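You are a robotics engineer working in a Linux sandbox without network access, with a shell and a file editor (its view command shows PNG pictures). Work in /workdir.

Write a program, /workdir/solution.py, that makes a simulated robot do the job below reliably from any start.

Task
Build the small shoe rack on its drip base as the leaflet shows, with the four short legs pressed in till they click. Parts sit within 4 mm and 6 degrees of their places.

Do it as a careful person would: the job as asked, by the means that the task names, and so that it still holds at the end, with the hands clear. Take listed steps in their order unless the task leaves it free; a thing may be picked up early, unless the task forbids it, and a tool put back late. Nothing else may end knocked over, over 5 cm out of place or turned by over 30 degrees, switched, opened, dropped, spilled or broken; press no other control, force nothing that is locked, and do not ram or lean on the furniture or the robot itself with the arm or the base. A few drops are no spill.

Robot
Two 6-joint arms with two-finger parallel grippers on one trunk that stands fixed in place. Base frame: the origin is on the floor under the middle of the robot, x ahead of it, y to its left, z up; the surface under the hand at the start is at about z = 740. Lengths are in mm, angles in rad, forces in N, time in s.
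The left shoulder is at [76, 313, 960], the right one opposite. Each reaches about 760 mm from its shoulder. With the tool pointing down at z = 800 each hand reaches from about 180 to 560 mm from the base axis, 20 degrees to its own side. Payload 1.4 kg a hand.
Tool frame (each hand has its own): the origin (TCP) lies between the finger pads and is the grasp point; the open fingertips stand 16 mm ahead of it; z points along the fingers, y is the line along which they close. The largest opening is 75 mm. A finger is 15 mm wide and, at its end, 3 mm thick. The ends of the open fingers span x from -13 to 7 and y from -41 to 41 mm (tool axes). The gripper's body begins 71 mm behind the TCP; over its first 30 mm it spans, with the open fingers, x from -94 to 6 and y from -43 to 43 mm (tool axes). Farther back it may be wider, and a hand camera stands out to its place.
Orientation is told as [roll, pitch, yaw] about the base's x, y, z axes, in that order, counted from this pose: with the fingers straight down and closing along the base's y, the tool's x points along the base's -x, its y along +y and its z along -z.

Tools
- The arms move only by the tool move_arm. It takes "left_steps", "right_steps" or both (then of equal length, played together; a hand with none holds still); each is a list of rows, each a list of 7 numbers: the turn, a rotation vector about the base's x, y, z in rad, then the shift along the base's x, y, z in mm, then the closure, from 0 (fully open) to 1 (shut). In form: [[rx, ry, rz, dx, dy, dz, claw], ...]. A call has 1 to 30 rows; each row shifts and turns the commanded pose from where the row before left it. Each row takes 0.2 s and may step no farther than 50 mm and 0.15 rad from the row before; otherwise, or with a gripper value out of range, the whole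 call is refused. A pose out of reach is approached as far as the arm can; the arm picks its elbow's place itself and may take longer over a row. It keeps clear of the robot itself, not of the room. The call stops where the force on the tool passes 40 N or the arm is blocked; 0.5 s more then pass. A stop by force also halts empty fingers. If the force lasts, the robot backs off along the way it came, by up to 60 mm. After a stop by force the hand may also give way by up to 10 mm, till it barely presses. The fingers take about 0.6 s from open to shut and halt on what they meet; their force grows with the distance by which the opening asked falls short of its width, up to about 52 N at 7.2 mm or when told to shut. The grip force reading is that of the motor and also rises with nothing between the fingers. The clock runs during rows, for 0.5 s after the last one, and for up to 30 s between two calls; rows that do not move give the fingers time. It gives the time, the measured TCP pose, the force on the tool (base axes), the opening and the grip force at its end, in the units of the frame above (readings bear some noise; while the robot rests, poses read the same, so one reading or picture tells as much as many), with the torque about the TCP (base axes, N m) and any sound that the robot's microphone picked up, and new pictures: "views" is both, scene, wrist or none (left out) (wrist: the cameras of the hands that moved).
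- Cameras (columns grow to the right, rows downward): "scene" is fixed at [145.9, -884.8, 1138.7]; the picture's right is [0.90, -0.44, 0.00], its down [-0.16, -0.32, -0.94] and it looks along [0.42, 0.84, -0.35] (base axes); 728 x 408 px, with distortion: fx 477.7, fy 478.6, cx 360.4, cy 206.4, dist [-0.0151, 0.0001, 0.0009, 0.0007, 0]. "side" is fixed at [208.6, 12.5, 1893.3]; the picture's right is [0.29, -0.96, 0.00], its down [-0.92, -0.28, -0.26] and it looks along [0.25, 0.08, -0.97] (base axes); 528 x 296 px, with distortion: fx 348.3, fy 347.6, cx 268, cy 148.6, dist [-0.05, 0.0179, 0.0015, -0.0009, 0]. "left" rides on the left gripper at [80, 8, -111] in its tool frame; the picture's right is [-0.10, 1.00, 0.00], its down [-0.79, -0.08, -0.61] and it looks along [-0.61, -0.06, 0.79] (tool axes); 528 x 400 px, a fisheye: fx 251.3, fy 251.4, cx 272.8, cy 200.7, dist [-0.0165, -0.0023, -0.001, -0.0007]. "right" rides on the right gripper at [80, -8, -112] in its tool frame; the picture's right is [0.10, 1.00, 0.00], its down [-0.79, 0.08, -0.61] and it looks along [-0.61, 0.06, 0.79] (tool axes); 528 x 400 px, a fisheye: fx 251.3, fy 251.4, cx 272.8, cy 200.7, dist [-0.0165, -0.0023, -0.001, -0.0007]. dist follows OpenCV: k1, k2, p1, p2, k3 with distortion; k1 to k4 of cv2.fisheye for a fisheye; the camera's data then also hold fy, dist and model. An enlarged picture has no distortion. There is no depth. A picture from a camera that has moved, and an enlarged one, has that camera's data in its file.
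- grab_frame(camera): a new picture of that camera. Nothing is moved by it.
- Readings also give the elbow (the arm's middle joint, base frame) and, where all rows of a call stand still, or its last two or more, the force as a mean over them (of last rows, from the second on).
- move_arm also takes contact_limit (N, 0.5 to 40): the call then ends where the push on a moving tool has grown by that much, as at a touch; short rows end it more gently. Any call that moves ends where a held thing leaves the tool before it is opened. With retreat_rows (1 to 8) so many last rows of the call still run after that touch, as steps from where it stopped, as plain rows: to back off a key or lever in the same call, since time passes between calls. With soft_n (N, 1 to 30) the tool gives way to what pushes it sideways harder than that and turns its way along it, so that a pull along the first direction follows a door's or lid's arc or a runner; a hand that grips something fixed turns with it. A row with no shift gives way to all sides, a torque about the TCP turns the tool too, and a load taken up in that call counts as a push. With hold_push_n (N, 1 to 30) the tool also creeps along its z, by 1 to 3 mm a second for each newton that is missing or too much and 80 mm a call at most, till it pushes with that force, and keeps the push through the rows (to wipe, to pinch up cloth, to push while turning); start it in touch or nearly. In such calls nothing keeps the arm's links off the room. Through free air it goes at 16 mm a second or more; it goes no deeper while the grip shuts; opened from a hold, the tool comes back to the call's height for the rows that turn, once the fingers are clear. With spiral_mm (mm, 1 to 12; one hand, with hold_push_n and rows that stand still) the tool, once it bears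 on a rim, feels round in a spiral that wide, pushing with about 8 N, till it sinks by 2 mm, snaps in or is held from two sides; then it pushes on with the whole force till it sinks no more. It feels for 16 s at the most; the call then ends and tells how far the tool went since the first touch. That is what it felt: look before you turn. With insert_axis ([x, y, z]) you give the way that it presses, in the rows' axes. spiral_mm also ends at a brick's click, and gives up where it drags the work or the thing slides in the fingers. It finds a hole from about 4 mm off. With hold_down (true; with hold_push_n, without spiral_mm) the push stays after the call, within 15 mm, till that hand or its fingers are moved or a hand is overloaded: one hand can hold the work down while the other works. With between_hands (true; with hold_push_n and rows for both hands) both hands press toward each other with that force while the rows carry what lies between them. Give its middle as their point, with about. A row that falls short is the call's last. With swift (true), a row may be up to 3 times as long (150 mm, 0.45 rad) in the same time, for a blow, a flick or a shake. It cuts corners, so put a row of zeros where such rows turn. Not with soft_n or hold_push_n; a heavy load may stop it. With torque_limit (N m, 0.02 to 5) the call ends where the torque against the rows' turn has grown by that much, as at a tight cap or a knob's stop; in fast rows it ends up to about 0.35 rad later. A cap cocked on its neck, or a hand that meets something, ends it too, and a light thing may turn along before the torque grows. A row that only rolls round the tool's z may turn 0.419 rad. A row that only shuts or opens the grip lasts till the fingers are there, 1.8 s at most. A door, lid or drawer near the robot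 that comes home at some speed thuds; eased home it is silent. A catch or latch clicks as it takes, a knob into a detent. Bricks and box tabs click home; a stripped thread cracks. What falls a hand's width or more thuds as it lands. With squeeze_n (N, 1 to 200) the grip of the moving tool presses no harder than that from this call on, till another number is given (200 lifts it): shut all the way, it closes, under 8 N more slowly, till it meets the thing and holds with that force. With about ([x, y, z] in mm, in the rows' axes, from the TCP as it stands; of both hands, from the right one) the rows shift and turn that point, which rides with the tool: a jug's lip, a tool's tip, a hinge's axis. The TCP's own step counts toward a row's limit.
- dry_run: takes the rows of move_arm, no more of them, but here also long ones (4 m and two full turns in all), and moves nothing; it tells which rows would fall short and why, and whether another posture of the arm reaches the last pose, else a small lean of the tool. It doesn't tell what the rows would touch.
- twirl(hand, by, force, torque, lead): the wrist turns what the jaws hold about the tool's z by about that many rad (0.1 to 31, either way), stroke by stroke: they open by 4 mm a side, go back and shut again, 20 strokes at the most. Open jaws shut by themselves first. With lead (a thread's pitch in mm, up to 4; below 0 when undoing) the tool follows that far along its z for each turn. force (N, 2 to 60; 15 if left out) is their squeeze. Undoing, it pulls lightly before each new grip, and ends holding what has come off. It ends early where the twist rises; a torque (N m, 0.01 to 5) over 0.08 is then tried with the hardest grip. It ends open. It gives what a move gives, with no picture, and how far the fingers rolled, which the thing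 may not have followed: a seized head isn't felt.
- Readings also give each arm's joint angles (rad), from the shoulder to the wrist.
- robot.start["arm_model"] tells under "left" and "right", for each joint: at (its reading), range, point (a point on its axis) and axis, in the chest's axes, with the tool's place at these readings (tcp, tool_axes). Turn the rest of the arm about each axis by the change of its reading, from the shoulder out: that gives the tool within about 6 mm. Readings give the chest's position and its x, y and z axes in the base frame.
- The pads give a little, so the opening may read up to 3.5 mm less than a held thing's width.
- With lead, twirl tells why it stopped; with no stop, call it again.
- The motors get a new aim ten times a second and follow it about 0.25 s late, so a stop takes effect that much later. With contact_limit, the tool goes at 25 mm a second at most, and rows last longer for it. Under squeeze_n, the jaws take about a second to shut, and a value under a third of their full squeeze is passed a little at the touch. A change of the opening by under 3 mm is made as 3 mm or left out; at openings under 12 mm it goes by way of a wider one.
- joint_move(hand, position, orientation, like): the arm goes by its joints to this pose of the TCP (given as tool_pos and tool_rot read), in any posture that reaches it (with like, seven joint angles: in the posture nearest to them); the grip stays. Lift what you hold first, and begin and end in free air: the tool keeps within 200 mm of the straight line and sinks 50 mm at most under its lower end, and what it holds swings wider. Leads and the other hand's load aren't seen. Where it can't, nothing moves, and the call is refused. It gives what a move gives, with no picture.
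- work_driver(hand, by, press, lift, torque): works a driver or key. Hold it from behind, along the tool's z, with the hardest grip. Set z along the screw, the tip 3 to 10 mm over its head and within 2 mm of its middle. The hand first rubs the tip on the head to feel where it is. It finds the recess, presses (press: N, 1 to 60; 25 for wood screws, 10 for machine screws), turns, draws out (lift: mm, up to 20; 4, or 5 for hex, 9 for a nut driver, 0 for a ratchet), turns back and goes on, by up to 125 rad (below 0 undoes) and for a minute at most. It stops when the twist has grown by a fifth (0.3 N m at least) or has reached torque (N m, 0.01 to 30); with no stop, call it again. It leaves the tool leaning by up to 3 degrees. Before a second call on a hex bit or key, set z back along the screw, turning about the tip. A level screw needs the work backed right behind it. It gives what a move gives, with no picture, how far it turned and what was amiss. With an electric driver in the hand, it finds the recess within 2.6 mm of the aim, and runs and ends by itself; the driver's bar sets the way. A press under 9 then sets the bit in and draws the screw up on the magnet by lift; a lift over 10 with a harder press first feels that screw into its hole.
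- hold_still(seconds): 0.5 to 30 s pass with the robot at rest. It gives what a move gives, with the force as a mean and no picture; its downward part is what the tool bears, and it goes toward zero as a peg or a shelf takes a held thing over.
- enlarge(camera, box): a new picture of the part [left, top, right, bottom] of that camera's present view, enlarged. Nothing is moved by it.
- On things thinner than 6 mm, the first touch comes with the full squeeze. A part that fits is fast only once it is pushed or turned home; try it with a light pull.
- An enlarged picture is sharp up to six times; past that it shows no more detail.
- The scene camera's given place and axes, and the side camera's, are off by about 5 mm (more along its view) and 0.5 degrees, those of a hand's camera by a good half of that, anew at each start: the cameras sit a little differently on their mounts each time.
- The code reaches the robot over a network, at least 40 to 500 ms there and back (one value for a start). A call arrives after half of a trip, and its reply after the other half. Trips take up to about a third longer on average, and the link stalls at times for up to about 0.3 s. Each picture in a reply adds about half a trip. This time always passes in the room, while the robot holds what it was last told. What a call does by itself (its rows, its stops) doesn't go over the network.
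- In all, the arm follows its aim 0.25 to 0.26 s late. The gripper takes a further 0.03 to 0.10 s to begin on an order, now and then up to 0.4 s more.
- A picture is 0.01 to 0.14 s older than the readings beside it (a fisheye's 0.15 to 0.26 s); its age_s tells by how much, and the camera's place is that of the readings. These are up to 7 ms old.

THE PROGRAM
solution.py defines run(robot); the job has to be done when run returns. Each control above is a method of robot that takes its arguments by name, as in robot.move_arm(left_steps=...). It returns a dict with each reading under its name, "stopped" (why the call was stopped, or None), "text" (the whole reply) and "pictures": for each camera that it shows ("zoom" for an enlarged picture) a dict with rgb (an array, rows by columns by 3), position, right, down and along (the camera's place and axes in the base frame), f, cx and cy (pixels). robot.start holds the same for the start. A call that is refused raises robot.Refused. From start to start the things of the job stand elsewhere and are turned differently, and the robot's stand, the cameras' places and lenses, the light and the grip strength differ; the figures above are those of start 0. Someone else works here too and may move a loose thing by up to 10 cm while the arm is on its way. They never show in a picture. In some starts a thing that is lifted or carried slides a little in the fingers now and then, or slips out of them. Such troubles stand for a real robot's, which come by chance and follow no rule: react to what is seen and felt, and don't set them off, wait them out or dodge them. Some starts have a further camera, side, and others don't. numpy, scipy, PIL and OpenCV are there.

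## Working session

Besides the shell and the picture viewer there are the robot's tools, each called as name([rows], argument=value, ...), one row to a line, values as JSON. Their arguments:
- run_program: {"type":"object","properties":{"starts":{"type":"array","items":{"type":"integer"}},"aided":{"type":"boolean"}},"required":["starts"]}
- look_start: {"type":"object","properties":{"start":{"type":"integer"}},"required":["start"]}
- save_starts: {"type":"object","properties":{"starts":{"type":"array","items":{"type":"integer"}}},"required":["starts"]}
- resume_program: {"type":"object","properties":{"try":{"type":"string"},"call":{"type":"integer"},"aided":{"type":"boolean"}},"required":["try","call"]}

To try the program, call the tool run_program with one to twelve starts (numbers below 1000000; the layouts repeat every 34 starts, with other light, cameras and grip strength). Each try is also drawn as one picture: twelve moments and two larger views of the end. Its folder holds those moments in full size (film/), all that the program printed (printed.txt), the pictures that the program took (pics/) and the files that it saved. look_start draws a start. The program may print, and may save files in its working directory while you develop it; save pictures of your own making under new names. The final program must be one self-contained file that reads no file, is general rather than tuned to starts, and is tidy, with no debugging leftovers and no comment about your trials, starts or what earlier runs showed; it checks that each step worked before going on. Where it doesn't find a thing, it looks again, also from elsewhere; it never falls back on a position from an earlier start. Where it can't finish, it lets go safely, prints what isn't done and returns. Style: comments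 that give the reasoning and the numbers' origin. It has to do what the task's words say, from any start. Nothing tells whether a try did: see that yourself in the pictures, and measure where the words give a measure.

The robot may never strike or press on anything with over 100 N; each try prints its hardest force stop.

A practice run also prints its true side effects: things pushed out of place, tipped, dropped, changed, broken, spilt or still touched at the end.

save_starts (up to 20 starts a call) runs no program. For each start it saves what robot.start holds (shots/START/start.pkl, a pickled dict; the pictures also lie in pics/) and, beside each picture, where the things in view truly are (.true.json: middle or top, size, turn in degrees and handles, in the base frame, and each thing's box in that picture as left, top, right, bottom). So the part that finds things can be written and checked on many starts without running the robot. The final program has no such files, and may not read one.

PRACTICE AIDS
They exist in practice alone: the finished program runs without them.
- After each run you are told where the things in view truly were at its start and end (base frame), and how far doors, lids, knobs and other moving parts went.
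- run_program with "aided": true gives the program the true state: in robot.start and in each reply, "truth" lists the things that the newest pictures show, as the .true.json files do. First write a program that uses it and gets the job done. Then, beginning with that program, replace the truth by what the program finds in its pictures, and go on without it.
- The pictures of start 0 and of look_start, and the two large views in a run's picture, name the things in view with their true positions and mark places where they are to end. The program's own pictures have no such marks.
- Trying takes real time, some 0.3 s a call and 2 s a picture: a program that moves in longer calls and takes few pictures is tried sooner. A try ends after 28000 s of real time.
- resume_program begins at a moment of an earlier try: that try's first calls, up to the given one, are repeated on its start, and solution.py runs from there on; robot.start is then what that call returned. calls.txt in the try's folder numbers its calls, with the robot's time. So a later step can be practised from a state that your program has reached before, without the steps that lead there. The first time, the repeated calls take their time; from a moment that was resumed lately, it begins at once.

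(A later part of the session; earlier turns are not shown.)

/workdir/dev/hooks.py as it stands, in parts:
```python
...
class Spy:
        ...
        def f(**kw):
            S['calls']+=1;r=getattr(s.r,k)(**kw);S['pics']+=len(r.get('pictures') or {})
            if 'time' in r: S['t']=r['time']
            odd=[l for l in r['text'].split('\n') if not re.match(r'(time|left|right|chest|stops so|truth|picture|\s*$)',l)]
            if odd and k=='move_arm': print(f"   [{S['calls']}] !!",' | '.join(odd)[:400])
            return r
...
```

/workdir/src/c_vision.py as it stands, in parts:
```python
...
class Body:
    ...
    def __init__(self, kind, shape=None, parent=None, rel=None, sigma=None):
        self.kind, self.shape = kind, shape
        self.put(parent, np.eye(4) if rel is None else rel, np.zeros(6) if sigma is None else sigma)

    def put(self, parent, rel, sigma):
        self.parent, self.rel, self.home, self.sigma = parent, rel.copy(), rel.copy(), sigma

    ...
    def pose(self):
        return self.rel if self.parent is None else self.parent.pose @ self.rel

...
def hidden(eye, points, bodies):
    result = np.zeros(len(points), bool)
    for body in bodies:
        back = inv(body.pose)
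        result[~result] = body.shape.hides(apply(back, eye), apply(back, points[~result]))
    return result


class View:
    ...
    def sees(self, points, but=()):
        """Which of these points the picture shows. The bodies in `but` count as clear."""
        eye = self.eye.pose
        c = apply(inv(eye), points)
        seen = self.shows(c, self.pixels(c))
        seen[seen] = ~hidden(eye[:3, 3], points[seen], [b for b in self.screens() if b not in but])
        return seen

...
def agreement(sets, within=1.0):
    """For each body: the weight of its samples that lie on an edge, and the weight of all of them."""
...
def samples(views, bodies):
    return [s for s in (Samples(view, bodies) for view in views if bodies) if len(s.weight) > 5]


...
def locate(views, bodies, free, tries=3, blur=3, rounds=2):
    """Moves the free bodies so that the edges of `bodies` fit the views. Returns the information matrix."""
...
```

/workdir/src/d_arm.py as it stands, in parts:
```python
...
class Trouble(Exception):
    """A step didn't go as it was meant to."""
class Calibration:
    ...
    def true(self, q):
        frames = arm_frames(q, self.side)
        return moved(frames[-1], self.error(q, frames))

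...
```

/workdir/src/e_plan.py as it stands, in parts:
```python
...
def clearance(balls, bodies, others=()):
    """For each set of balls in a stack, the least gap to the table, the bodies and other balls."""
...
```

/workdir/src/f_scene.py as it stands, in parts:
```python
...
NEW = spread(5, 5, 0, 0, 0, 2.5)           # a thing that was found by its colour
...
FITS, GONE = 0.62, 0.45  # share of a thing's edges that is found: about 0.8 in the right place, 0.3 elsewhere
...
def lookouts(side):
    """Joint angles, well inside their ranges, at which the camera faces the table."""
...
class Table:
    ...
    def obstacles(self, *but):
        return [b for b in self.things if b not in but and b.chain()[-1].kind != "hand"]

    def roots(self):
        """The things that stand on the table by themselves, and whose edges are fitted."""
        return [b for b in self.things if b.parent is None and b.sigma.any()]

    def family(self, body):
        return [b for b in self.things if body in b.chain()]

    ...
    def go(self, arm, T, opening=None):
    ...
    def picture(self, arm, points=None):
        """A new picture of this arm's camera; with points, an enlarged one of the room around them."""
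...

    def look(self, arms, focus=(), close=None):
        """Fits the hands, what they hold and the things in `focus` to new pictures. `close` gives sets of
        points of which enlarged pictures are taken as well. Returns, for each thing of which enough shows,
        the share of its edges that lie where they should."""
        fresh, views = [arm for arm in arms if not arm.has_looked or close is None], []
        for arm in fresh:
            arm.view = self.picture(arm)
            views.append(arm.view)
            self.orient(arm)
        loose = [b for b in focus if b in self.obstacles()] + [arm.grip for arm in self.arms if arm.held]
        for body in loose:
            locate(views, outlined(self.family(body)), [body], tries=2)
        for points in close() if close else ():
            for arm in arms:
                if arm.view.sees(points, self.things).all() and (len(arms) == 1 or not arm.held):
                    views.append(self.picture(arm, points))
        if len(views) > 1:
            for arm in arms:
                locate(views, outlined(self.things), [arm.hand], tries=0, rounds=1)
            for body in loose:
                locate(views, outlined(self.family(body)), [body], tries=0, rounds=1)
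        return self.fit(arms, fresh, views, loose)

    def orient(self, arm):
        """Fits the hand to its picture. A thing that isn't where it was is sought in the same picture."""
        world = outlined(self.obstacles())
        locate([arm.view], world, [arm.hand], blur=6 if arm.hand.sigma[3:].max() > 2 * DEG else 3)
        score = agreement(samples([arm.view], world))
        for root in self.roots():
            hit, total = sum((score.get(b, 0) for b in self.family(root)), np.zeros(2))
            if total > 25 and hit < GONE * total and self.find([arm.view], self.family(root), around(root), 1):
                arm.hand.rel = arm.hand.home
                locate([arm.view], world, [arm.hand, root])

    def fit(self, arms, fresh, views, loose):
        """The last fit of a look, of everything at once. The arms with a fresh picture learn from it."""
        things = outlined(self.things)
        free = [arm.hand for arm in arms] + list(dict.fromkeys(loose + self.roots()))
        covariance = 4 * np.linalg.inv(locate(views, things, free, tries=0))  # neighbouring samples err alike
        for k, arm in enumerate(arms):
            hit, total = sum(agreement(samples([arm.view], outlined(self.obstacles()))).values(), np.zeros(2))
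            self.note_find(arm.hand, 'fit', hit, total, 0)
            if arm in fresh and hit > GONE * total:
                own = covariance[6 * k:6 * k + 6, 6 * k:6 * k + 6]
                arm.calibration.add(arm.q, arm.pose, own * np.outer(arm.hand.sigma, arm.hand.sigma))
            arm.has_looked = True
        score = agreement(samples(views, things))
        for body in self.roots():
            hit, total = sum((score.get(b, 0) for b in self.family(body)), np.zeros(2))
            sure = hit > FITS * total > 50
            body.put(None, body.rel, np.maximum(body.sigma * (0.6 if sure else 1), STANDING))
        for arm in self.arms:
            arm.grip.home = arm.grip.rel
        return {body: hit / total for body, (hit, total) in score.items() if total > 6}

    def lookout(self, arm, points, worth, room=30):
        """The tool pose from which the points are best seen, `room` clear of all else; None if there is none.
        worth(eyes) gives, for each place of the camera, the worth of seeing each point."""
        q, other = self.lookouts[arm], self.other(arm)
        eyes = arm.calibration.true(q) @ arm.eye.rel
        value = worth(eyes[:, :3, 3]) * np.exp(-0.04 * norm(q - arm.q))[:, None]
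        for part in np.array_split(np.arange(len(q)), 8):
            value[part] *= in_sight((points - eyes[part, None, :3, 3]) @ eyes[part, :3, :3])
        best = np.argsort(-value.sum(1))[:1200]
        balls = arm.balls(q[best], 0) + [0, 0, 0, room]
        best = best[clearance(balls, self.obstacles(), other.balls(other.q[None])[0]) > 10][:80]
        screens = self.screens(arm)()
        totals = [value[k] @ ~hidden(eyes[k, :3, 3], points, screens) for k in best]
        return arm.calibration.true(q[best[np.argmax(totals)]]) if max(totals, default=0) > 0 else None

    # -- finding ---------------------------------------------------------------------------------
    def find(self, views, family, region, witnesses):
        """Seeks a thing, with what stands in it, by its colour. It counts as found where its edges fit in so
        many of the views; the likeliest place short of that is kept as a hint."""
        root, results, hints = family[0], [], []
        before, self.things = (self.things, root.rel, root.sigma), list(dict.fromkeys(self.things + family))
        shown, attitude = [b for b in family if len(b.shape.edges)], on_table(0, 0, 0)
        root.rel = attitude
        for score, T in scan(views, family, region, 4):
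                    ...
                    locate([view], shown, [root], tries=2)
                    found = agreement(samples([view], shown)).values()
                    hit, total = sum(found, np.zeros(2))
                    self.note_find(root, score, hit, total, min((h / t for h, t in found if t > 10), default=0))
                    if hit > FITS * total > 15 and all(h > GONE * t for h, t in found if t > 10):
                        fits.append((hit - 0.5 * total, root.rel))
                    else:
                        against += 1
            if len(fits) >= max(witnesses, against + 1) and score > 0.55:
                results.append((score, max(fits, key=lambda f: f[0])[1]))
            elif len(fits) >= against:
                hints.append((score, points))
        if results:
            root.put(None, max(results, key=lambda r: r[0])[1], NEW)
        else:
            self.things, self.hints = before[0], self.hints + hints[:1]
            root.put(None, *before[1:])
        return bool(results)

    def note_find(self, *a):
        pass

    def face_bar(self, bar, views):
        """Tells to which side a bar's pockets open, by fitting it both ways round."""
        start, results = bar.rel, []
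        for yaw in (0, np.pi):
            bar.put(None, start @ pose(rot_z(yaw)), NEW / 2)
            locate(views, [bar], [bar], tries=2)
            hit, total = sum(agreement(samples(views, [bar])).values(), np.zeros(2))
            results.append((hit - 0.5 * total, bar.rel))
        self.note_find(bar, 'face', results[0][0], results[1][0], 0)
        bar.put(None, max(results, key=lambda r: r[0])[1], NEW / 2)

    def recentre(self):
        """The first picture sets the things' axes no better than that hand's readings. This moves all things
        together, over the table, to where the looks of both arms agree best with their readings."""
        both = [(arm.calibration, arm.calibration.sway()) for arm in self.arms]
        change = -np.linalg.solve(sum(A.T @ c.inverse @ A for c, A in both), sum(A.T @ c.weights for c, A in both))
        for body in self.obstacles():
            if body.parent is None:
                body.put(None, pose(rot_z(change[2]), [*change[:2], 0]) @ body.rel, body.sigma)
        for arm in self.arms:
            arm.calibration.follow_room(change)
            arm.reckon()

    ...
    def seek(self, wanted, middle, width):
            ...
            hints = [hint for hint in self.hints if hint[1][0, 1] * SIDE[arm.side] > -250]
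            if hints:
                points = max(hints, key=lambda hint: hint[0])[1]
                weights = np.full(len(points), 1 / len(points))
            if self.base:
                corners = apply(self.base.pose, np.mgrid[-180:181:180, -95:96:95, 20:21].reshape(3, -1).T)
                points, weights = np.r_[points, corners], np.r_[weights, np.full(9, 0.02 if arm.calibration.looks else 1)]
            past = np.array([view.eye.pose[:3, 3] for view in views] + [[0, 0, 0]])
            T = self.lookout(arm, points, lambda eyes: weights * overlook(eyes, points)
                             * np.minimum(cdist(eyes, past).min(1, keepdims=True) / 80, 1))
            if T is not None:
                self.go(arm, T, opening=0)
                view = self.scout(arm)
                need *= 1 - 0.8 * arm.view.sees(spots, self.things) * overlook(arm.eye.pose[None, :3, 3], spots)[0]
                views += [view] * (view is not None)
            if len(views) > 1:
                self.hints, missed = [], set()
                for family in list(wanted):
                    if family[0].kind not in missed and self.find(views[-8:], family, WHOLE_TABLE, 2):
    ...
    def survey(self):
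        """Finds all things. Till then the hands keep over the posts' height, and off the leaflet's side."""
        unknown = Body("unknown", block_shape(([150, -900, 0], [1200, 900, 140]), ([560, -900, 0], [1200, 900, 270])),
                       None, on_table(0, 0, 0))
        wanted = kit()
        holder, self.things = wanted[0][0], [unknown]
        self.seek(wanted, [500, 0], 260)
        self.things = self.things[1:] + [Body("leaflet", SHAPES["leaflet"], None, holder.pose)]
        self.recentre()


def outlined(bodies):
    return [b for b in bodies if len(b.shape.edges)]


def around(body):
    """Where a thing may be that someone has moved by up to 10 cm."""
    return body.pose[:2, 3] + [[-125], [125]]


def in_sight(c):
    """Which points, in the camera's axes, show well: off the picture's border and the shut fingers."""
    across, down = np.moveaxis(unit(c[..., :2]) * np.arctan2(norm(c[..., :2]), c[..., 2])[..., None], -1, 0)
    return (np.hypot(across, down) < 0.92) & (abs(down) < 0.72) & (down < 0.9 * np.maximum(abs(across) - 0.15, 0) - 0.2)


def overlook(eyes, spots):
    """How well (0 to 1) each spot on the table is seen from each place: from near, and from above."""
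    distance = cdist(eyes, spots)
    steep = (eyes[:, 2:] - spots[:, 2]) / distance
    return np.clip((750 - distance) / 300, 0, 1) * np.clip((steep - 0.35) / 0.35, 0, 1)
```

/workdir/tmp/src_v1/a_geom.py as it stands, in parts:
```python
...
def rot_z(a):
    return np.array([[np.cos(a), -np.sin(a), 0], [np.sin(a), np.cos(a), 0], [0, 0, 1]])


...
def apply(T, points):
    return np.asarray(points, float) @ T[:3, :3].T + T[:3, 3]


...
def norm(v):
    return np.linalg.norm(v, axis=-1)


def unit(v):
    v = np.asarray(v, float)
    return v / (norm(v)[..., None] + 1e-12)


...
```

```bash
cd /workdir && cat src/g_job.py; cat dev/hooks.py dev/wrap.py dev/dbg.py dev/stub_job.py dev/paper.py dev/t19.py; cat solution.py
```

```text
# ------------------------------------------------------------------------------------------------
# The job.
# ------------------------------------------------------------------------------------------------
BASE_SEAT, BAR_DEPTH = 8.0, 20.0
IN_PADS = spread(1.5, 0.3, 1.5, 0.4, 1.5, 0.4)  # a held part can shift and turn only along the pads
DEPTH = {"leg": BOSS_TOP - BASE_SEAT, "post": BAR_DEPTH, "handle": BAR_DEPTH, "bar": BAR_DEPTH, "rod": 12.0}
TIPS = {"leg": [[0, 0, 0]], "post": [[0, 0, 0]], "rod": [[0, -SOCKET_X, 0], [0, SOCKET_X, 0]],
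        "bar": [[0, -SOCKET_Y, 0], [0, SOCKET_Y, 0]], "handle": [[0, -SOCKET_Y, 0], [0, SOCKET_Y, 0]]}
PLAY = {"leg": spread(0.2, 0.2, 0.5, 0.7, 0.7, 0), "post": spread(0.6, 0.6, 0.5, 1.5, 1.5, 0),
        "bar": spread(1.5, 1.5, 0.7, 0.7, 1.5, 0.7), "rod": spread(1, 2, 0.7, 0.3, 0, 0.3),
        "handle": spread(1.5, 1.5, 0.7, 0.7, 2, 0.7)}


class Slot:
    """A place in the rack. It follows the parts that carry it, as they were last seen."""

    def __init__(self, kind, base, x, y, under=()):
        self.kind, self.base, self.x, self.y, self.under, self.part = kind, base, x, y, under, None

    @property
    def carriers(self):
        return [slot.part for slot in self.under]

    def pose(self):
        base, under = self.base.pose, [slot.part.pose if slot.part else slot.pose() for slot in self.under]
        if self.kind == "leg":
            return base @ shift(self.x, self.y, BASE_SEAT)
        if self.kind in ("post", "handle"):
            y = self.y * np.sign(under[0][:3, 1] @ base[:3, 1])
            return pose(rot_z(yaw_of(under[0])), apply(under[0], [0, y, BAR_HEIGHT - BAR_DEPTH]))
        if self.kind == "bar":  # its pockets face the middle
            tops = [T[:3, 3] + T[:3, 2] * (LEG if slot.kind == "leg" else POST) for T, slot in zip(under, self.under)]
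            ends, along = np.array(tops) - BAR_DEPTH * EZ, -np.sign(self.x) * base[:3, 1]
        else:
            ends = np.array([apply(T, [0, self.y * np.sign(T[:3, 1] @ base[:3, 1]), POCKET_FLOOR + ROD_R]) for T in under])
            along = base[:3, 0]
        along = (ends[1] - ends[0]) * np.sign((ends[1] - ends[0]) @ along)
        return pose(rot_z(np.arctan2(-along[0], along[1])), ends.mean(0))


def rack_slots(base):
    """All places, as the leaflet's steps 2 to 8."""
    ends, sides = (-SOCKET_X, SOCKET_X), (-SOCKET_Y, SOCKET_Y)
    pegs = [Slot("leg", base, x, y) for x in ends for y in sides]
    steps = [pegs]
    for tier in range(2):
        bars = [Slot("bar", base, x, 0, [peg for peg in pegs if peg.x == x]) for x in ends]
        rods = [Slot("rod", base, 0, y, bars) for y in (-POCKET_PITCH, 0, POCKET_PITCH)]
        pegs = [Slot("post", base, bar.x, y, [bar]) for bar in bars for y in sides]
        steps += [bars, rods, [Slot("handle", base, bar.x, 0, [bar]) for bar in bars] if tier else pegs]
    return steps


class Job(Table):
    steps = ()

    def stand_off(self, arm, T, bodies):
        """The nearest pose above or behind T that is well clear of the bodies, with a free line to T."""
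        balls, results = hand_balls(arm.opening), []
        for direction in (EZ, -T[:3, 2], unit(EZ - T[:3, 2]), unit(-T[:3, 2] * [1, 1, 0] + 0.2 * EZ)):
            line = np.array([shift(*(d * direction)) @ T for d in range(0, 121, 8)])
            gaps, cost = clearance(placed(line, balls), bodies), posture_cost(arm.calibration.joints(line))
            for k in range(3, len(line)):
                results.append((cost[k] - min(gaps[1:k].min(), 6) - min(gaps[k], 15) / 2 + 0.1 * k, len(results), line[k]))
        return min(results)[2]

    # -- picking and placing ---------------------------------------------------------------------
    def grasp(self, arm, part, twin, grip):
        kind, other = part.kind, self.other(arm)
        if abs(arm.opening - WIDTH[kind] - 2 * MARGIN) > 2:
            arm.set_opening(WIDTH[kind] + 2 * MARGIN)
        handed = other.held is part
        T = part.pose @ twin @ grip
        self.go(arm, T @ shift(0, 0, -45) if handed else self.stand_off(arm, T, self.obstacles()))
        seen = self.look(arm, [other.grip if handed else part])
        if seen.get(part, 0) < 0.3:
            raise Trouble(f"the {kind} isn't where it was")
        T = part.pose @ twin @ grip
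        arm.line(T, step=6)
        arm.settle(T, within=1.2)
        arm.set_opening(0)
        if abs(arm.width - WIDTH[kind] + 1.5) > 3.5:
            raise Trouble(f"the fingers missed the {kind}")
        slip = untwist(inv(arm.pose) @ part.pose @ twin @ grip) * [1, 0, 1, 0, 1, 0]
        arm.grip.put(arm.hand, twist(slip), IN_PADS)
        part.put(arm.grip, inv(grip), np.zeros(6))
        arm.held = part

    def let_go(self, arm, parent, sigma, place=None):
        part = arm.held
        place = part.pose if place is None else place
        arm.relax()
        arm.set_opening(WIDTH[part.kind] + 2 * MARGIN)
        arm.held = None
        part.put(parent, place if parent is None else inv(parent.pose) @ place, sigma)

    def withdraw(self, arm):
        arm.line(self.stand_off(arm, arm.pose, self.obstacles()), step=6)

    def pick(self, arm, part, twin, grip):
        self.park(self.other(arm))
        self.grasp(arm, part, twin, grip)
        arm.line(raised(arm.pose, LIFT[part.kind]), step=5)

    def in_hand(self, arm):
        """The tool's pose in the held part's axes."""
        return inv(arm.grip.rel @ arm.held.rel)

    def hand_over(self, giver, meeting, twin, grip):
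        part, taker = giver.held, self.other(giver)
        self.go(giver, meeting)
        self.look(giver)
        self.grasp(taker, part, twin, grip)
        giver.held = None
        giver.set_opening(WIDTH[part.kind] + 2 * MARGIN)
        giver.line(giver.pose @ shift(0, 0, -45))
        self.park(giver)

    def insert(self, arm, slot, twin):
        part, kind = arm.held, slot.kind
        tips = apply(inv(twin), TIPS[kind])

        def tool(height):
            return raised(slot.pose() @ twin, height) @ inv(arm.grip.rel @ part.rel)

        def height():
            return (arm.pose - tool(0))[2, 3]

        def ends():
            return np.r_[apply(part.pose, tips), apply(slot.pose(), np.add(TIPS[kind], [0, 0, DEPTH[kind]])),
                         arm.pose[None, :3, 3]]

        self.go(arm, tool(DEPTH[kind] + 14))
        self.look(arm, slot.carriers)
        for attempt in range(4):
            for _ in range(3):
                points = apply(inv(self.in_hand(arm)), tips)
                arm.line(tool(DEPTH[kind] + 8), step=4)
                arm.settle(tool(DEPTH[kind] + 8), points, within=1.5, tries=1)
                self.look(arm, slot.carriers, [ends])
                if arm.miss(tool(0), points)[0] < 3:
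                    break
            arm.settle(tool(DEPTH[kind] + 7), points)
            arm.line(tool(DEPTH[kind] - 9), step=2, learn=0)
            if height() < DEPTH[kind] - 4:
                arm.line(tool(-2), step=3, learn=0)
            for push in (3, 5, 7):
                before = height()
                arm.shake(tool(max(before - 3, 0)), (0, 0, -push), learn=0)
                if height() < 1 and before - height() < 2.5:
                    break
            if height() < DEPTH[kind] - 8:
                break
            arm.relax()
            self.look(arm, slot.carriers, [ends])
        else:
            raise Trouble(f"the {kind} doesn't go in")
        if kind == "leg":
            for push in (10, 14, 18, 21):
                arm.line(arm.pose, force=(0, 0, -push), learn=0, rest=3)
                if "snap" in arm.heard:
                    break
        arm.relax()
        self.look(arm, slot.carriers, [ends])
        self.let_go(arm, slot.base, PLAY[kind], raised(slot.pose(), height()))
        slot.part = part
        self.withdraw(arm)
        part.sigma = part.sigma + spread(0, 0, 3, 0, 0, 0)
        self.look(arm, [part] + slot.carriers)
        print('PLACED', kind, untwist(inv(slot.pose()) @ part.pose) * [1, 1, 1, 57, 57, 57], (inv(self.base.pose) @ part.pose)[:3, 3])

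    # -- choosing --------------------------------------------------------------------------------
    def fill(self, slot):
        kind, (grips, liking) = slot.kind, GRIPS[slot.kind]
        used = [s.part for step in self.steps for s in step]
        parts = [b for b in self.things if b.kind == kind and b not in used]
        bodies = self.obstacles()
        there = {arm: reach_table(arm, kind, slot.pose(), grips, bodies)[0] + liking for arm in self.arms}
        here = {(arm, part): reach_table(arm, kind, part.pose, grips, bodies) for arm in self.arms for part in parts}
        plans = [(cost[k] + there[arm][k], arm, part, k, None) for (arm, part), (cost, _) in here.items()
                 for k in [np.argmin(cost + there[arm])]]
        if min(p[0] for p in plans) > 6 and kind != "bar":
            tried, crowd = set(), crowding(kind)
            for cost, arm, part, k in sorted(((c + liking[k], arm, part, k) for (arm, part), (cost, _) in here.items()
                                              for k, c in enumerate(cost) if np.isfinite(c)), key=lambda p: p[0] + crowd[p[3]]):
                if (arm, k) not in tried and len(tried) < 8:
                    tried.add((arm, k))
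                    plan = plan_handover(arm, self.other(arm), kind, grips[k], there[self.other(arm)], bodies)
                    plans.append((cost + plan[0] + 3, arm, part, k, plan[1:]))
        if min(p[0] for p in plans) > 9 and kind == "bar":
            if self.turn_bar(here, there, min(p[0] for p in plans)):
                return self.fill(slot)
        cost, arm, part, k, handover = min(plans, key=lambda p: p[0])
        self.note(kind, cost, arm.side, grips[k], handover)
        if not np.isfinite(cost):
            raise Trouble(f"no hand can bring a {kind} to its place")
        self.pick(arm, part, inv(part.pose) @ here[arm, part][1][k], grips[k])
        if handover:
            self.hand_over(arm, *handover)
            arm = self.other(arm)
        cost, place = reach_table(arm, kind, slot.pose(), self.in_hand(arm)[None], self.obstacles())
        self.insert(arm, slot, inv(slot.pose()) @ place[0])

    def note(self, *a):
        pass

    def free_spots(self, part, keep_clear=()):
        """Places on the table, well clear of all else, where a bar may be stood."""
        front = self.front + 12
        spots = np.array([on_table(x, y, yaw * DEG) for x in np.arange(front, 620, 25) for y in range(-425, 426, 25)
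                          for yaw in range(0, 360, 15)])
        balls = placed(spots, np.array([[0, y, 32, 11] for y in np.linspace(-70, 70, 6)]))
        good = balls[:, :, 0].min(1) >= front
        spots, balls = spots[good], balls[good]
        balls[..., 2] += 0
        bodies = [b for b in self.obstacles(part) if b.parent is None] + list(keep_clear)
        flat = [Body("", block_shape(([*b.shape.low[:2], 0], [*b.shape.high[:2], 100])), None, b.pose) for b in bodies]
        return spots[clearance(balls, flat) > 18]

    def turn_bar(self, here, there, limit):
        """Stands a bar somewhere else, such that a hand can then bring it to its place."""
        grips, liking = GRIPS["bar"]
        results = []
        for part in {part for _, part in here}:
            spots, bodies = self.free_spots(part), self.obstacles(part)

            def rough(arm, costs):
                best = np.argsort(costs)[np.isfinite(np.sort(costs))][:24:2]
                if not len(best):
                    return np.full(len(spots), np.inf)
                return (posture_cost(inverse(spots[:, None] @ grips[best], arm.side)) + costs[best]).min(1)

            total = (np.min([rough(arm, here[arm, part][0] + liking) for arm in self.arms], 0)
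                     + np.min([rough(arm, there[arm]) for arm in self.arms], 0))
            for k in np.argsort(total)[:60:6]:
                if np.isfinite(total[k]):
                    at = {arm: reach_table(arm, "bar", spots[k], grips, bodies)[0] for arm in self.arms}
                    after = min((at[arm] + there[arm]).min() for arm in self.arms)
                    for arm in self.arms:
                        first = here[arm, part][0] + liking + at[arm]
                        if after < limit - 2:
                            results.append((first.min() + after, arm, part, first.argmin(), spots[k]))
        cost, arm, part, k, spot = min(results, key=lambda r: r[0], default=(np.inf,) * 5)
        if not np.isfinite(cost):
            return False
        self.note("turn bar", cost, arm.side, grips[k], spot)
        self.pick(arm, part, np.eye(4), grips[k])
        self.stand(arm, spot)
        return True

    def stand(self, arm, spot):
        self.go(arm, raised(spot, 36) @ self.in_hand(arm))
        self.look(arm)
        arm.line(raised(spot, 5) @ self.in_hand(arm), step=5)
        arm.settle(raised(spot, 5) @ self.in_hand(arm), within=2)
        arm.line(raised(spot, -3) @ self.in_hand(arm), step=2.5, learn=0)
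        part = arm.held
        self.let_go(arm, None, STANDING, on_table(*part.pose[:2, 3], yaw_of(part.pose)))
        self.withdraw(arm)
        self.look(arm, [part])

    def build(self):
        self.steps = self.steps or rack_slots(self.base)
        for step in self.steps:
            for slot in sorted(step, key=lambda s: -s.pose()[0, 3]):
                if slot.part is None:
                    self.fill(slot)
        for arm in self.arms:
            self.park(arm)
import os
os.environ['OMP_NUM_THREADS']=os.environ['OPENBLAS_NUM_THREADS']='1'
from wrap import *
import re
cv2.setNumThreads(1)
S=dict(n=0,calls=0,t=0,pics=0)
class Spy:
    def __init__(s,r): s.r=r;s.start=r.start;s.Refused=r.Refused
    def __getattr__(s,k):
        def f(**kw):
            S['calls']+=1;r=getattr(s.r,k)(**kw);S['pics']+=len(r.get('pictures') or {})
            if 'time' in r: S['t']=r['time']
            odd=[l for l in r['text'].split('\n') if not re.match(r'(time|left|right|chest|stops so|truth|picture|\s*$)',l)]
            if odd and k=='move_arm': print(f"   [{S['calls']}] !!",' | '.join(odd)[:400])
            return r
        return f
def hook(cls,name):
    def deco(g):
        f=getattr(cls,name);setattr(cls,name,lambda self,*a,**k:g(f,self,*a,**k))
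    return deco
V=[]
@hook(Table,'picture')
def _(f,self,arm,points=None):
    v=f(self,arm,points);V.append(v);return v
def fmt(v): return '['+' '.join(f'{x:.1f}' for x in v)+']'
def record(self,**more):
    S['n']+=1;os.makedirs('ov',exist_ok=True);idx={b:i for i,b in enumerate(self.things)}
    pickle.dump(dict(arms=[dict(side=a.side,hand=a.pose,eye=a.eye.rel,width=a.width,q=a.q,held=idx.get(a.held),grip=a.grip.rel,sigma=a.hand.sigma,looks=list(a.calibration.looks)) for a in self.arms],
        things=[(b.kind,b.pose,idx.get(b.parent),b.sigma) for b in self.things],pics=[(int(v.eye is self.arms[1].eye),{**v.lens,'rgb':cv2.imencode('.png',v.lens['rgb'])[1]}) for v in V],**more),open(f"ov/{S['n']:03d}.pkl",'wb'))
    for i,v in enumerate(V): cv2.imwrite(f"ov/{S['n']:03d}_{i}.jpg",overlay(v,self.things,1.5 if v.model else 1.1),[cv2.IMWRITE_JPEG_QUALITY,90])
    V.clear()
@hook(Table,'look')
def _(f,self,arms,focus=(),*a,**k):
    P=[x.pose.copy() for x in arms];before={b:b.pose.copy() for b in list(focus)+[self.base]};t0=time.process_time()
    r=f(self,arms,focus,*a,**k);n=len(V);record(self,before=P)
    print(f"  [{S['calls']}] look{S['n']} x{n}",*[x.side[0]+fmt(way(T,x.pose)*D6) for x,T in zip(arms,P)],' '.join(f"{b.kind}:{r.get(b,-1):.2f}{fmt(untwist(inv(T)@b.pose)*D6)}" for b,T in before.items()),
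          *[f"held {r.get(x.held,-1):.2f}{fmt(untwist(x.grip.rel)*D6)}" for x in self.arms if x.held],f'{time.process_time()-t0:.1f}s',flush=True)
    return r
@hook(Table,'scout')
def _(f,self,arm,*a):
    P=arm.pose.copy();t0=time.process_time();r=f(self,arm,*a);record(self,before=[P])
    print(f"  [{S['calls']}] scout{S['n']}",arm.side[0],fmt(way(P,arm.pose)*D6),'known',[b.kind for b in self.roots()],'hints',[(round(float(h[0]),2),h[1].mean(0).round()) for h in self.hints],f'{time.process_time()-t0:.1f}s cpu {time.process_time():.0f}',flush=True)
    return r
Table.note_find=lambda self,b,score,hit,total,worst:print(f"      find {b.kind} {score if isinstance(score,str) else round(float(score),2)} {b.pose[:2,3].round()} {yaw_of(b.pose)/DEG:.0f} hit {hit:.0f}/{total:.0f} worst {worst:.2f}")
def compare(job):
    T=[b for b in truth_things(start_number()) if b.parent is None]
    for b in job.things:
        if b.parent is None and b.kind in('base','bar','holder','rest'):
            t=min((t for t in T if t.kind==b.kind),key=lambda t:norm(t.pose[:3,3]-b.pose[:3,3]));print('   vs truth',b.kind,fmt((b.pose-t.pose)[:2,3]),f'{wrap(yaw_of(b.pose)-yaw_of(t.pose),np.pi if b.kind in("base","rest") else 2*np.pi)/DEG:.1f}')
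@hook(Arm,'line')
def _(f,self,T,*a,**k):
    f(self,T,*a,**k);r=self.reply
    print(f"    [{S['calls']}] line {self.side[0]}",fmt(T[:3,3]),'err',fmt(way(T,self.pose)*D6),'F',np.round(r[self.side+'_ft_force'],0),k.get('force',''))
@hook(Arm,'shake')
def _(f,self,T,*a,**k):
    f(self,T,*a,**k);r=self.reply
    print(f"    [{S['calls']}] shake {self.side[0]}",fmt(T[:3,3]),'err',fmt(way(T,self.pose)*D6),'F',np.round(r[self.side+'_ft_force'],0),a)
@hook(Arm,'set_opening')
def _(f,self,o):
    P=self.pose.copy();f(self,o);print(f"    [{S['calls']}] open {self.side[0]} {o:.0f} -> {self.width}",fmt(way(P,self.pose)*D6))
@hook(Table,'go')
def _(f,self,arm,T,*a,**k):
    f(self,arm,T,*a,**k);print(f"    [{S['calls']}] go {arm.side[0]}",fmt(T[:3,3]),'err',fmt(way(T,arm.pose)*D6),'q',arm.q,'t',S['t'])
def start_number(): return int(os.getcwd().split('start')[-1])
def checkpoint(job):
    os.makedirs('ck',exist_ok=True)
    r=job.robot;keep=[(a,a.reply,a.view) for a in job.arms];job.__dict__.pop('views',None);lo=job.lookouts
    job.robot=job.lookouts=None
    for a in job.arms: a.robot=None;a.reply={k:x for k,x in a.reply.items() if k!='pictures'};a.view=View(a.view.lens,a.eye)
    pickle.dump((job,S),open(f"ck/{S['calls']:04d}_{S['t']:.1f}.pkl",'wb'))
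    job.robot=r;job.lookouts=lo
    for a,rep,v in keep: a.robot=r;a.reply=rep;a.view=v
    print(f"CHECKPOINT call {S['calls']} t {S['t']} pics {S['pics']} cpu {time.process_time():.0f}",flush=True)
def restore(robot):
    t=robot.start['time']
    if not t: return None
    f=sorted(glob.glob(f'/workdir/runs/*_start{start_number()}/ck/*_{t:.1f}.pkl'))[-1];print('RESTORE',f)
    job,s=pickle.load(open(f,'rb'));S.update(s);job.robot=Spy(robot);job.lookouts={a:lookouts(a.side) for a in job.arms}
    for a in job.arms: a.robot=job.robot
    for b in job.things:
        if b.kind in SHAPES: b.shape=SHAPES[b.kind]
    return job
@hook(Job,'fill')
def _(f,self,*a,**k):
    checkpoint(self);return f(self,*a,**k)
from dbg import *
import json, traceback
def truth_things(s):
    T={}
    for f in glob.glob(f'/workdir/shots/{s%34}/pics/*.true.json'):
        for t in json.load(open(f))['things']: T[(t['name'],tuple(t['centre']))]=t
    T=list(T.values());B=[];mk=lambda k,p,T,sg=None:B.append(Body(k,SHAPES[k],p,T,sg)) or B[-1]
    get=lambda n:[t for t in T if t['name']==n]
    t=get('drip base')[0];mk('base',None,on_table(*t['centre'][:2],t['yaw']*DEG),STANDING)
    for t in get('side bar'): mk('bar',None,on_table(*t['centre'][:2],t['yaw']*DEG),STANDING)
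    P=np.array([t['centre'][:2] for t in get('long post')]);h=np.array(get('hoop handle')[0]['centre'][:2]);d=unit(P.mean(0)-h)
    H=mk('holder',None,on_table(*(P.mean(0)-90*d),np.arctan2(d[1],d[0])),STANDING);mk('leaflet',H,np.eye(4))
    for y in np.linspace(-70,70,4):
        mk('leg',H,shift(-90,y,6),spread(.3,.3,0,1,1,0));mk('post',H,shift(90,y,6),spread(.3,.3,0,1,1,0))
    for x in (-35,30): mk('handle',H,shift(x,0,6),spread(.5,.5,0,0,1,.3))
    R=get('shelf rod');c=np.mean([t['centre'] for t in R],0);rest=mk('rest',None,on_table(*c[:2],R[0]['yaw']*DEG+np.pi/2),STANDING)
    for k in range(6): mk('rod',rest,shift((k-2.5)*38,0,23),spread(.5,1.5,0,0,0,.1))
    return B
def init_truth(job,s):
    job.things=truth_things(s);job.base=job.things[0]
    job.front=min(apply(b.pose,b.shape.balls[:,:3])[:,0].min() for b in job.things if b.kind=='bar')-20
def gdesc(g):
    return f'{g[:3,3].round(0)} z{g[:3,2].round(2)}'
Job.note=lambda self,k,c,side,g,h:print(f'== {k} cost {c:.1f} {side} {gdesc(g)}', '' if h is None else (f'HANDOVER {gdesc(h[0])} {gdesc(h[2])}' if isinstance(h,tuple) and h else f'-> {h[:2,3].round(0)} {yaw_of(h)/DEG:.0f}' if not isinstance(h,tuple) else 'NONE'),flush=True)
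import sys,glob,pickle,time,os
sys.path[:0]=['/workdir/tmp']
for _f in sorted(glob.glob('/workdir/src/[a-z]_*.py')): exec(compile(open(_f).read(),_f,'exec'))
from mont import mont
np.set_printoptions(precision=2,suppress=True,linewidth=170)
D6=np.array([1,1,1,1/DEG,1/DEG,1/DEG])
def overlay(view,bodies,scale=2,gamma=0.7):
    im=cv2.resize((255*(view.lens['rgb']/255.)**gamma).astype(np.uint8)[:,:,::-1],None,fx=scale,fy=scale,interpolation=cv2.INTER_CUBIC)
    bodies=[b for b in bodies if len(b.shape.edges)]
    if not bodies: return im
    s=Samples(view,bodies)
    for u,k in zip(s.pixels,s.owner): cv2.circle(im,tuple(((u*scale+(scale-1)/2)*16).astype(int)),14,[(0,0,255),(0,255,0),(255,0,255),(0,255,255),(255,255,0),(255,0,0)][k%6],-1,cv2.LINE_AA,4)
    return im
import sys;sys.path.insert(0,'/workdir/dev')
from hooks import *
def run(robot):
    try:
        job=restore(robot)
        if job is None:
            job=Job(Spy(robot));init_truth(job,start_number())
            for arm in job.arms: job.look(arm)
        job.build();msg='DONE'
    except Exception as e: traceback.print_exc(file=sys.stdout);msg=repr(e)
    print(' '*2600+msg)
from wrap import *
class Fake:
    Refused=KeyError
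    def __init__(s,start):
        s.start=pickle.load(open(f'/workdir/shots/{start}/start.pkl','rb'));s.r={k:v for k,v in s.start.items() if k!='pictures'};s.T={h:read_pose(s.r,h) for h in SIDE};s.t=0;s.n=0
    def move_arm(s,**kw):
        for h in SIDE:
            for row in kw.get(h+'_steps',[]):
                s.T[h]=moved(s.T[h],np.r_[row[3:6],row[:3]]);s.t+=.2;w=75.5*(1-row[6])
                s.r[h+'_grip_width']=w if w>1 else max(getattr(s,'last',{}).get(h,0)-2*MARGIN-1,0)
                if w>1: s.last={**getattr(s,'last',{}),h:w}
            s.r[h+'_tool_pos']=s.T[h][:3,3].copy();s.r[h+'_tool_rot']=Rotation.from_matrix(s.T[h][:3,:3]@DOWN).as_euler('xyz')
        s.t+=.7;s.n+=1
        return dict(s.r)
Arm.FRICTION=np.zeros(6);Arm.STIFFNESS=np.full(6,1e12)
Job.look=lambda self,arm,focus=(),close=():{b:1 for b in self.things}
def insert(self,arm,slot,twin):
    part=arm.held;tool=lambda h:raised(slot.pose()@twin,h)@self.in_hand(arm)
    self.go(arm,tool(DEPTH[slot.kind]+14));arm.line(tool(0));self.let_go(arm,slot.base,PLAY[slot.kind],slot.pose());slot.part=part;self.withdraw(arm)
Job.insert=insert
if __name__=='__main__':
    starts=[int(a) for a in sys.argv[1:]] or range(34)
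    for s in starts:
        costs=[]
        if len(starts)>2: Job.note=lambda self,k,c,side,g,h:costs.append(f"{k[0]}{side[0].upper()}{'*' if h is not None else ''}{c:.0f}")
        R=Fake(s);job=Job(R);init_truth(job,s);t0=time.time()
        try: job.build();res='ok'
        except Trouble as e: res=str(e)
        print(s,' '.join(costs),res,f'{time.time()-t0:.0f}s sim {R.t:.0f} calls {R.n}',flush=True)
from hooks import *
# offline replay of recorded survey pictures (old format ok): the arms are teleported to the recorded q
d=sys.argv[1];s=int(d.split('start')[-1]);st=pickle.load(open(f'/workdir/shots/{s%34}/start.pkl','rb'))
recs=[pickle.load(open(f,'rb')) for f in sorted(glob.glob(f'/workdir/runs/{d}/ov/*.pkl'))];cur={}
class R:
    start=st
    def grab_frame(self,camera):
        p=cur['r']['pics'][0][1];return dict(pictures={camera:{**p,'rgb':cv2.imdecode(p['rgb'],1)}})
job=Job(R());os.makedirs(f'/workdir/tmp/x_start{s}',exist_ok=True);os.chdir(f'/workdir/tmp/x_start{s}')
def go(self,arm,T,opening=None):
    if not recs: raise Trouble('no more records')
    cur['r']=r=recs.pop(0);assert r['pics'][0][0]==self.arms.index(arm)
    for a,x in zip(self.arms,r['arms']): a.q=x['q'];a.width=x['width'];a.hand.shape=HandShape(a.width);a.reckon()
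Table.go=go
try: job.survey()
except Trouble as e: print(e);job.recentre()
compare(job)
import sys;sys.path.insert(0,'/workdir/dev')
from hooks import *
def run(robot):
    try:
        job=Job(Spy(robot));job.survey();compare(job);msg='DONE'
    except Exception as e: traceback.print_exc(file=sys.stdout);msg=repr(e)
    print(' '*2600+msg)
```

```bash
cd /workdir && ls runs | tail -30; ls runs/022_start26 runs/022_start26/ov | head -60; ls shots/1 shots/1/pics; cat dev/lay.py
```

```text
010_start0
011_start8
012_start8
013_start8
014_start3
014_start8
015_start1
015_start15
015_start28
015_start4
015_start5
015_start7
016_start1
016_start15
016_start28
016_start4
016_start5
016_start7
017_start7
018_start7
019_start7
020_start1
020_start38
020_start5
022_start2
022_start23
022_start26
022_start3
022_start31
022_start8
runs/022_start26:
calls.txt
film
film.png
ov
pics
printed.txt
solution.py

runs/022_start26/ov:
001.pkl
001_0.jpg
001_1.jpg
001_2.jpg
001_3.jpg
001_4.jpg
shots/1:
pics
start.pkl

shots/1/pics:
000_left.json
000_left.png
000_left.true.json
000_right.json
000_right.png
000_right.true.json
000_scene.json
000_scene.png
000_scene.true.json
000_side.json
000_side.png
000_side.true.json
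from t5 import *
def draw(B,s='',sc=0.3,extra=()):
    im=np.full((int(900*sc),int(1300*sc),3),255,np.uint8)
    P=lambda p:(np.array([(650-p[...,1])*sc,(900-p[...,0])*sc]).T).astype(np.int32)
    for h in SIDE:
        for r in (490,610,690): cv2.circle(im,tuple(P(arm_foot(h)).tolist()),int(r*sc),(255,200,200) if h=='left' else (200,230,200),1)
    for b in list(B)+list(extra):
        lo,hi=b.shape.low,b.shape.high
        c=apply(b.pose,[[lo[0],lo[1],0],[hi[0],lo[1],0],[hi[0],hi[1],0],[lo[0],hi[1],0]])
        col={'base':(160,80,0),'bar':(0,0,0),'holder':(0,120,200)}.get(b.kind,(100,100,100))
        if b in extra: col=(255,0,255)
        cv2.polylines(im,[P(c)],True,col,1)
        if b.kind=='bar': cv2.line(im,*map(tuple,P(apply(b.pose,[[0,0,0],[30,0,0]])).tolist()),(0,0,255),2)
    cv2.putText(im,str(s),(3,16),0,0.6,(0,0,0),1);cv2.rectangle(im,(0,0),im.shape[1::-1],(0,0,0))
    return im
if __name__=='__main__':
    mont([draw(scene_from_truth(s),s,0.25) for s in range(34)],6,'/workdir/tmp/a.png')
```

View /workdir/start0/pics/000_scene.png

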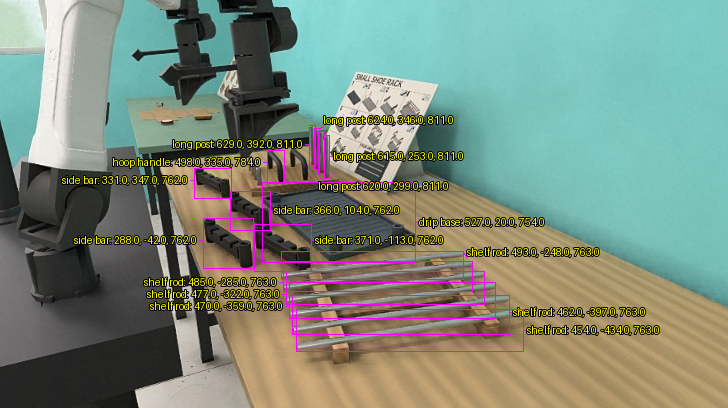

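```bash
cd /workdir && cp -r src tmp/src_v2 && python3 - <<'EOF'
import re
p='src/f_scene.py';s=open(p).read()
old=s[s.index("    def look(self, arms"):s.index("    def fit(self, arms")]
new='''    def look(self, arms, focus=(), close=None):
        """Fits the hands, what they hold and the things in `focus` to new pictures. `close` gives sets of
        points of which enlarged pictures are taken as well. Returns, for each thing of which enough shows,
        the share of its edges that lie where they should."""
        fresh, views = [arm for arm in arms if not arm.has_looked or close is None], []
        before = {root: root.pose for root in self.roots()}
        for arm in fresh:
            arm.view = self.picture(arm)
            views.append(arm.view)
            self.orient(arm)
        loose = [b for b in focus if b in self.obstacles()] + [arm.grip for arm in self.arms if arm.held]
        for body in loose:
            locate(views, outlined(self.family(body)), [body], tries=2)
        for points in close() if close else ():
            able = [arm for arm in arms if arm.view.sees(points, self.things).all() and off_axis(arm, points) < 0.8]
            views += [self.picture(arm, points) for arm in sorted(able, key=lambda arm: arm.held is not None)[:1]]
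        if len(views) > 1:
            for arm in arms:
                locate(views, outlined(self.things), [arm.hand], tries=0, rounds=1)
            for body in loose:
                if body.kind == "bar" and body.parent is None:
                    self.face_bar(body, views)
                locate(views, outlined(self.family(body)), [body], tries=0, rounds=1)
        shares = self.fit(arms, fresh, views, loose)
        for root, T in before.items():
            if norm(apply(root.pose, [root.shape.low, root.shape.high]) - apply(T, [root.shape.low, root.shape.high])).max() > 20:
                raise Trouble(f"the {root.kind} stands elsewhere than it seemed")
        return shares

    def orient(self, arm):
        """Fits the hand to its picture. A thing that isn't where it was is sought in the same picture."""
        world = outlined(self.obstacles())
        locate([arm.view], world, [arm.hand], blur=6 if arm.hand.sigma[3:].max() > 2 * DEG else 3)
        score = agreement(samples([arm.view], world))
        for root in self.roots():
            hit, total = sum((score.get(b, 0) for b in self.family(root)), np.zeros(2))
            if total > 25 and hit < GONE * total and self.find([arm.view], self.family(root), around(root), 1):
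                arm.hand.rel = arm.hand.home
                locate([arm.view], world, [arm.hand, root])

'''
s=s.replace(old,new)
old=s[s.index("    def lookout(self"):s.index("    # -- finding")]
new='''    def lookout(self, arm, points, worth, field=0.92):
        """The tool pose, well clear of all else, from which the points are best seen within `field` rad of
        the camera's axis, with its worth. worth(places) gives that of each point from each camera place."""
        q, other = self.lookouts[arm], self.other(arm)
        eyes = arm.calibration.true(q) @ arm.eye.rel
        value = worth(eyes[:, :3, 3]) * np.exp(-0.04 * norm(q - arm.q))[:, None]
        for part in np.array_split(np.arange(len(q)), 8):
            value[part] *= in_sight((points - eyes[part, None, :3, 3]) @ eyes[part, :3, :3], field)
        best = np.argsort(-value.sum(1))[:min(1200, value.any(1).sum())]
        balls = arm.balls(q[best], 0) + [0, 0, 0, 30]
        best = best[clearance(balls, self.obstacles(), other.balls(other.q[None])[0]) > 10][:80]
        screens = self.screens(arm)()
        total, k = max(((value[k] @ ~hidden(eyes[k, :3, 3], points, screens), k) for k in best), default=(0, 0))
        return total, arm.calibration.true(q[k])

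    def visit(self, body):
        """Has a close look at a bar that stands on the table, from beside it, where its pockets show."""
        def points():
            return apply(body.pose, [[x, y, BAR_HEIGHT] for x in (-12, 12) for y in (-82, 0, 82)])

        def worth(eyes):
            beside = abs(unit(eyes - body.pose[:3, 3]) @ body.pose[:3, 0])[:, None]
            return overlook(eyes, points()) * (0.5 + beside) / np.maximum(cdist(eyes, points()), 260)

        (total, T), arm = max(((self.lookout(arm, points(), worth, 0.7), arm) for arm in self.arms), key=lambda r: r[0][0])
        if total > 0:
            self.go(arm, T, opening=0)
            try:
                self.look([arm], [body], lambda: [points()])
            except Trouble:  # it was the wrong way round
                pass

'''
s=s.replace(old,new)
s=s.replace('''            if len(fits) >= max(witnesses, against + 1) and score > 0.55:
                results.append((score, max(fits, key=lambda f: f[0])[1]))''','''            # A bar has few edges, and a shadow may fit them, so its colour has to fit well too.
            if len(fits) >= max(witnesses, against + 1) and (score > 0.55 or root.kind != "bar"):
                results.append((score * sum(f[0] for f in fits), max(fits, key=lambda f: f[0])[1]))''')
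s=s.replace('''            root.put(None, max(results, key=lambda r: r[0])[1], NEW)
''','''            root.put(None, max(results, key=lambda r: r[0])[1], NEW)
            root.facing = 0
''')
old=s[s.index("    def face_bar(self"):s.index("    def recentre")]
new='''    def face_bar(self, bar, views):
        """Tells to which side a bar's pockets open, by fitting it both ways round. Earlier looks count too."""
        start, sigma, results = bar.rel, bar.sigma, []
        for yaw, earlier in ((0, bar.facing), (np.pi, 0)):
            bar.put(None, start @ pose(rot_z(yaw)), NEW / 2)
            locate(views, [bar], [bar], tries=2)
            hit, total = sum(agreement(samples(views, [bar])).values(), np.zeros(2))
            results.append((hit - 0.5 * total + earlier, bar.rel))
        self.note_find(bar, 'face', results[0][0], results[1][0], bar.facing)
        bar.put(None, max(results, key=lambda r: r[0])[1], sigma)
        bar.facing = abs(results[0][0] - results[1][0])

'''
s=s.replace(old,new)
s=s.replace('''            T = self.lookout(arm, points, lambda eyes: weights * overlook(eyes, points)
                             * np.minimum(cdist(eyes, past).min(1, keepdims=True) / 80, 1))
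            if T is not None:''','''            total, T = self.lookout(arm, points, lambda eyes: weights * overlook(eyes, points)
                                    * np.minimum(cdist(eyes, past).min(1, keepdims=True) / 80, 1))
            if total > 0:''')
s=s.replace('''        self.recentre()

''','''        self.recentre()
        for body in self.roots():
            if body.kind == "bar":
                self.visit(body)

''')
old=s[s.index("def in_sight(c)"):s.index("def overlook")]
new='''def off_axis(arm, points):
    """The angle from the axis of the arm's camera to the middle of the points."""
    return np.arccos(unit(apply(inv(arm.eye.pose), points).mean(0))[2])


def in_sight(c, field):
    """Which points, in the camera's axes, show well: off the picture's border and the shut fingers."""
    across, down = np.moveaxis(unit(c[..., :2]) * np.arctan2(norm(c[..., :2]), c[..., 2])[..., None], -1, 0)
    return (np.hypot(across, down) < field) & (abs(down) < 0.72) & (down < 0.9 * np.maximum(abs(across) - 0.15, 0) - 0.2)


'''
s=s.replace(old,new)
open(p,'w').write(s)
p='src/c_vision.py';s=open(p).read()
s=s.replace('''        self.kind, self.shape = kind, shape
''','''        self.kind, self.shape, self.facing = kind, shape, 0.0  # how sure it is which way a bar faces
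''')
open(p,'w').write(s)
EOF
export OMP_NUM_THREADS=1 OPENBLAS_NUM_THREADS=1; for s in 2 23 3; do python3 dev/t19.py 022_start$s 2>&1 | cut -c1-200 | grep -v "^      find" | tail -16; done
```

```text
  [0] scout1 l [0.9 1.0 6.1 0.3 -3.1 -0.7] known ['base'] hints [] 0.4s cpu 1
  [0] scout2 r [0.0 0.0 0.0 0.0 0.0 0.0] known ['base'] hints [] 0.3s cpu 2
  [0] scout3 l [-2.8 8.9 12.4 2.6 -0.5 0.1] known ['base'] hints [] 0.2s cpu 3
  [0] scout4 r [3.5 1.5 5.3 1.1 -0.0 0.3] known ['base', 'bar'] hints [(0.37, array([461., 264., 796.])), (0.48, array([ 466., -464.,  763.])), (0.86, array([ 320., -224.,  762.]))] 0.4s cpu 6
no more records
   vs truth base [2.6 5.4] -1.6
   vs truth bar [-0.4 8.5] -1.4
   vs truth bar [-2.1 6.0] 178.9
  [0] scout1 l [-1.8 0.3 1.7 -2.6 -1.1 0.7] known ['base'] hints [] 0.5s cpu 1
  [0] scout2 r [9.4 12.9 -7.5 -0.5 3.3 1.4] known ['base'] hints [] 0.4s cpu 2
  [0] scout3 l [4.9 0.9 4.3 0.4 -0.6 -0.5] known ['base', 'bar', 'bar', 'bar'] hints [(0.58, array([ 474., -383.,  763.])), (0.8, array([418., 168., 762.]))] 0.3s cpu 6
  [0] scout4 r [-2.4 7.9 3.0 1.3 1.0 0.7] known ['base', 'bar', 'bar', 'bar', 'bar'] hints [(0.34, array([640., 329., 796.])), (0.68, array([ 478., -387.,  763.]))] 0.3s cpu 9
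no more records
   vs truth base [-0.8 -10.6] -1.0
   vs truth bar [-0.5 -10.0] -1.1
   vs truth bar [-2.4 -4.9] 178.2
   vs truth bar [1.2 -6.0] -1.9
   vs truth bar [4.3 -6.5] 179.1
   vs truth rest [-9.2 -10.5] -1.4
  [0] scout1 l [-3.3 2.9 -7.1 3.5 2.0 -2.1] known ['base'] hints [] 0.4s cpu 1
  [0] scout2 r [-4.2 0.7 3.0 1.8 0.9 -0.9] known ['base'] hints [] 0.4s cpu 2
  [0] scout3 l [0.2 0.2 4.9 -0.8 0.3 -0.1] known ['base', 'bar', 'bar', 'bar', 'bar'] hints [(0.87, array([ 514., -404.,  763.]))] 0.3s cpu 6
  [0] scout4 r [-4.3 -2.2 2.9 0.3 -0.1 0.2] known ['base', 'bar', 'bar', 'bar', 'bar', 'rest'] hints [] 0.4s cpu 9
  [0] scout5 l [1.1 3.7 1.4 -0.4 -0.4 -0.2] known ['base', 'bar', 'bar', 'bar', 'bar', 'rest'] hints [] 0.2s cpu 10
no more records
   vs truth base [-2.9 4.1] -0.1
   vs truth bar [-4.6 4.0] 1.5
   vs truth bar [-3.4 0.7] -179.3
   vs truth bar [-2.5 1.2] -178.8
   vs truth bar [-3.2 4.9] -179.1
   vs truth rest [-1.2 0.6] 1.4
   vs truth holder [-4.4 4.6] 0.2
```

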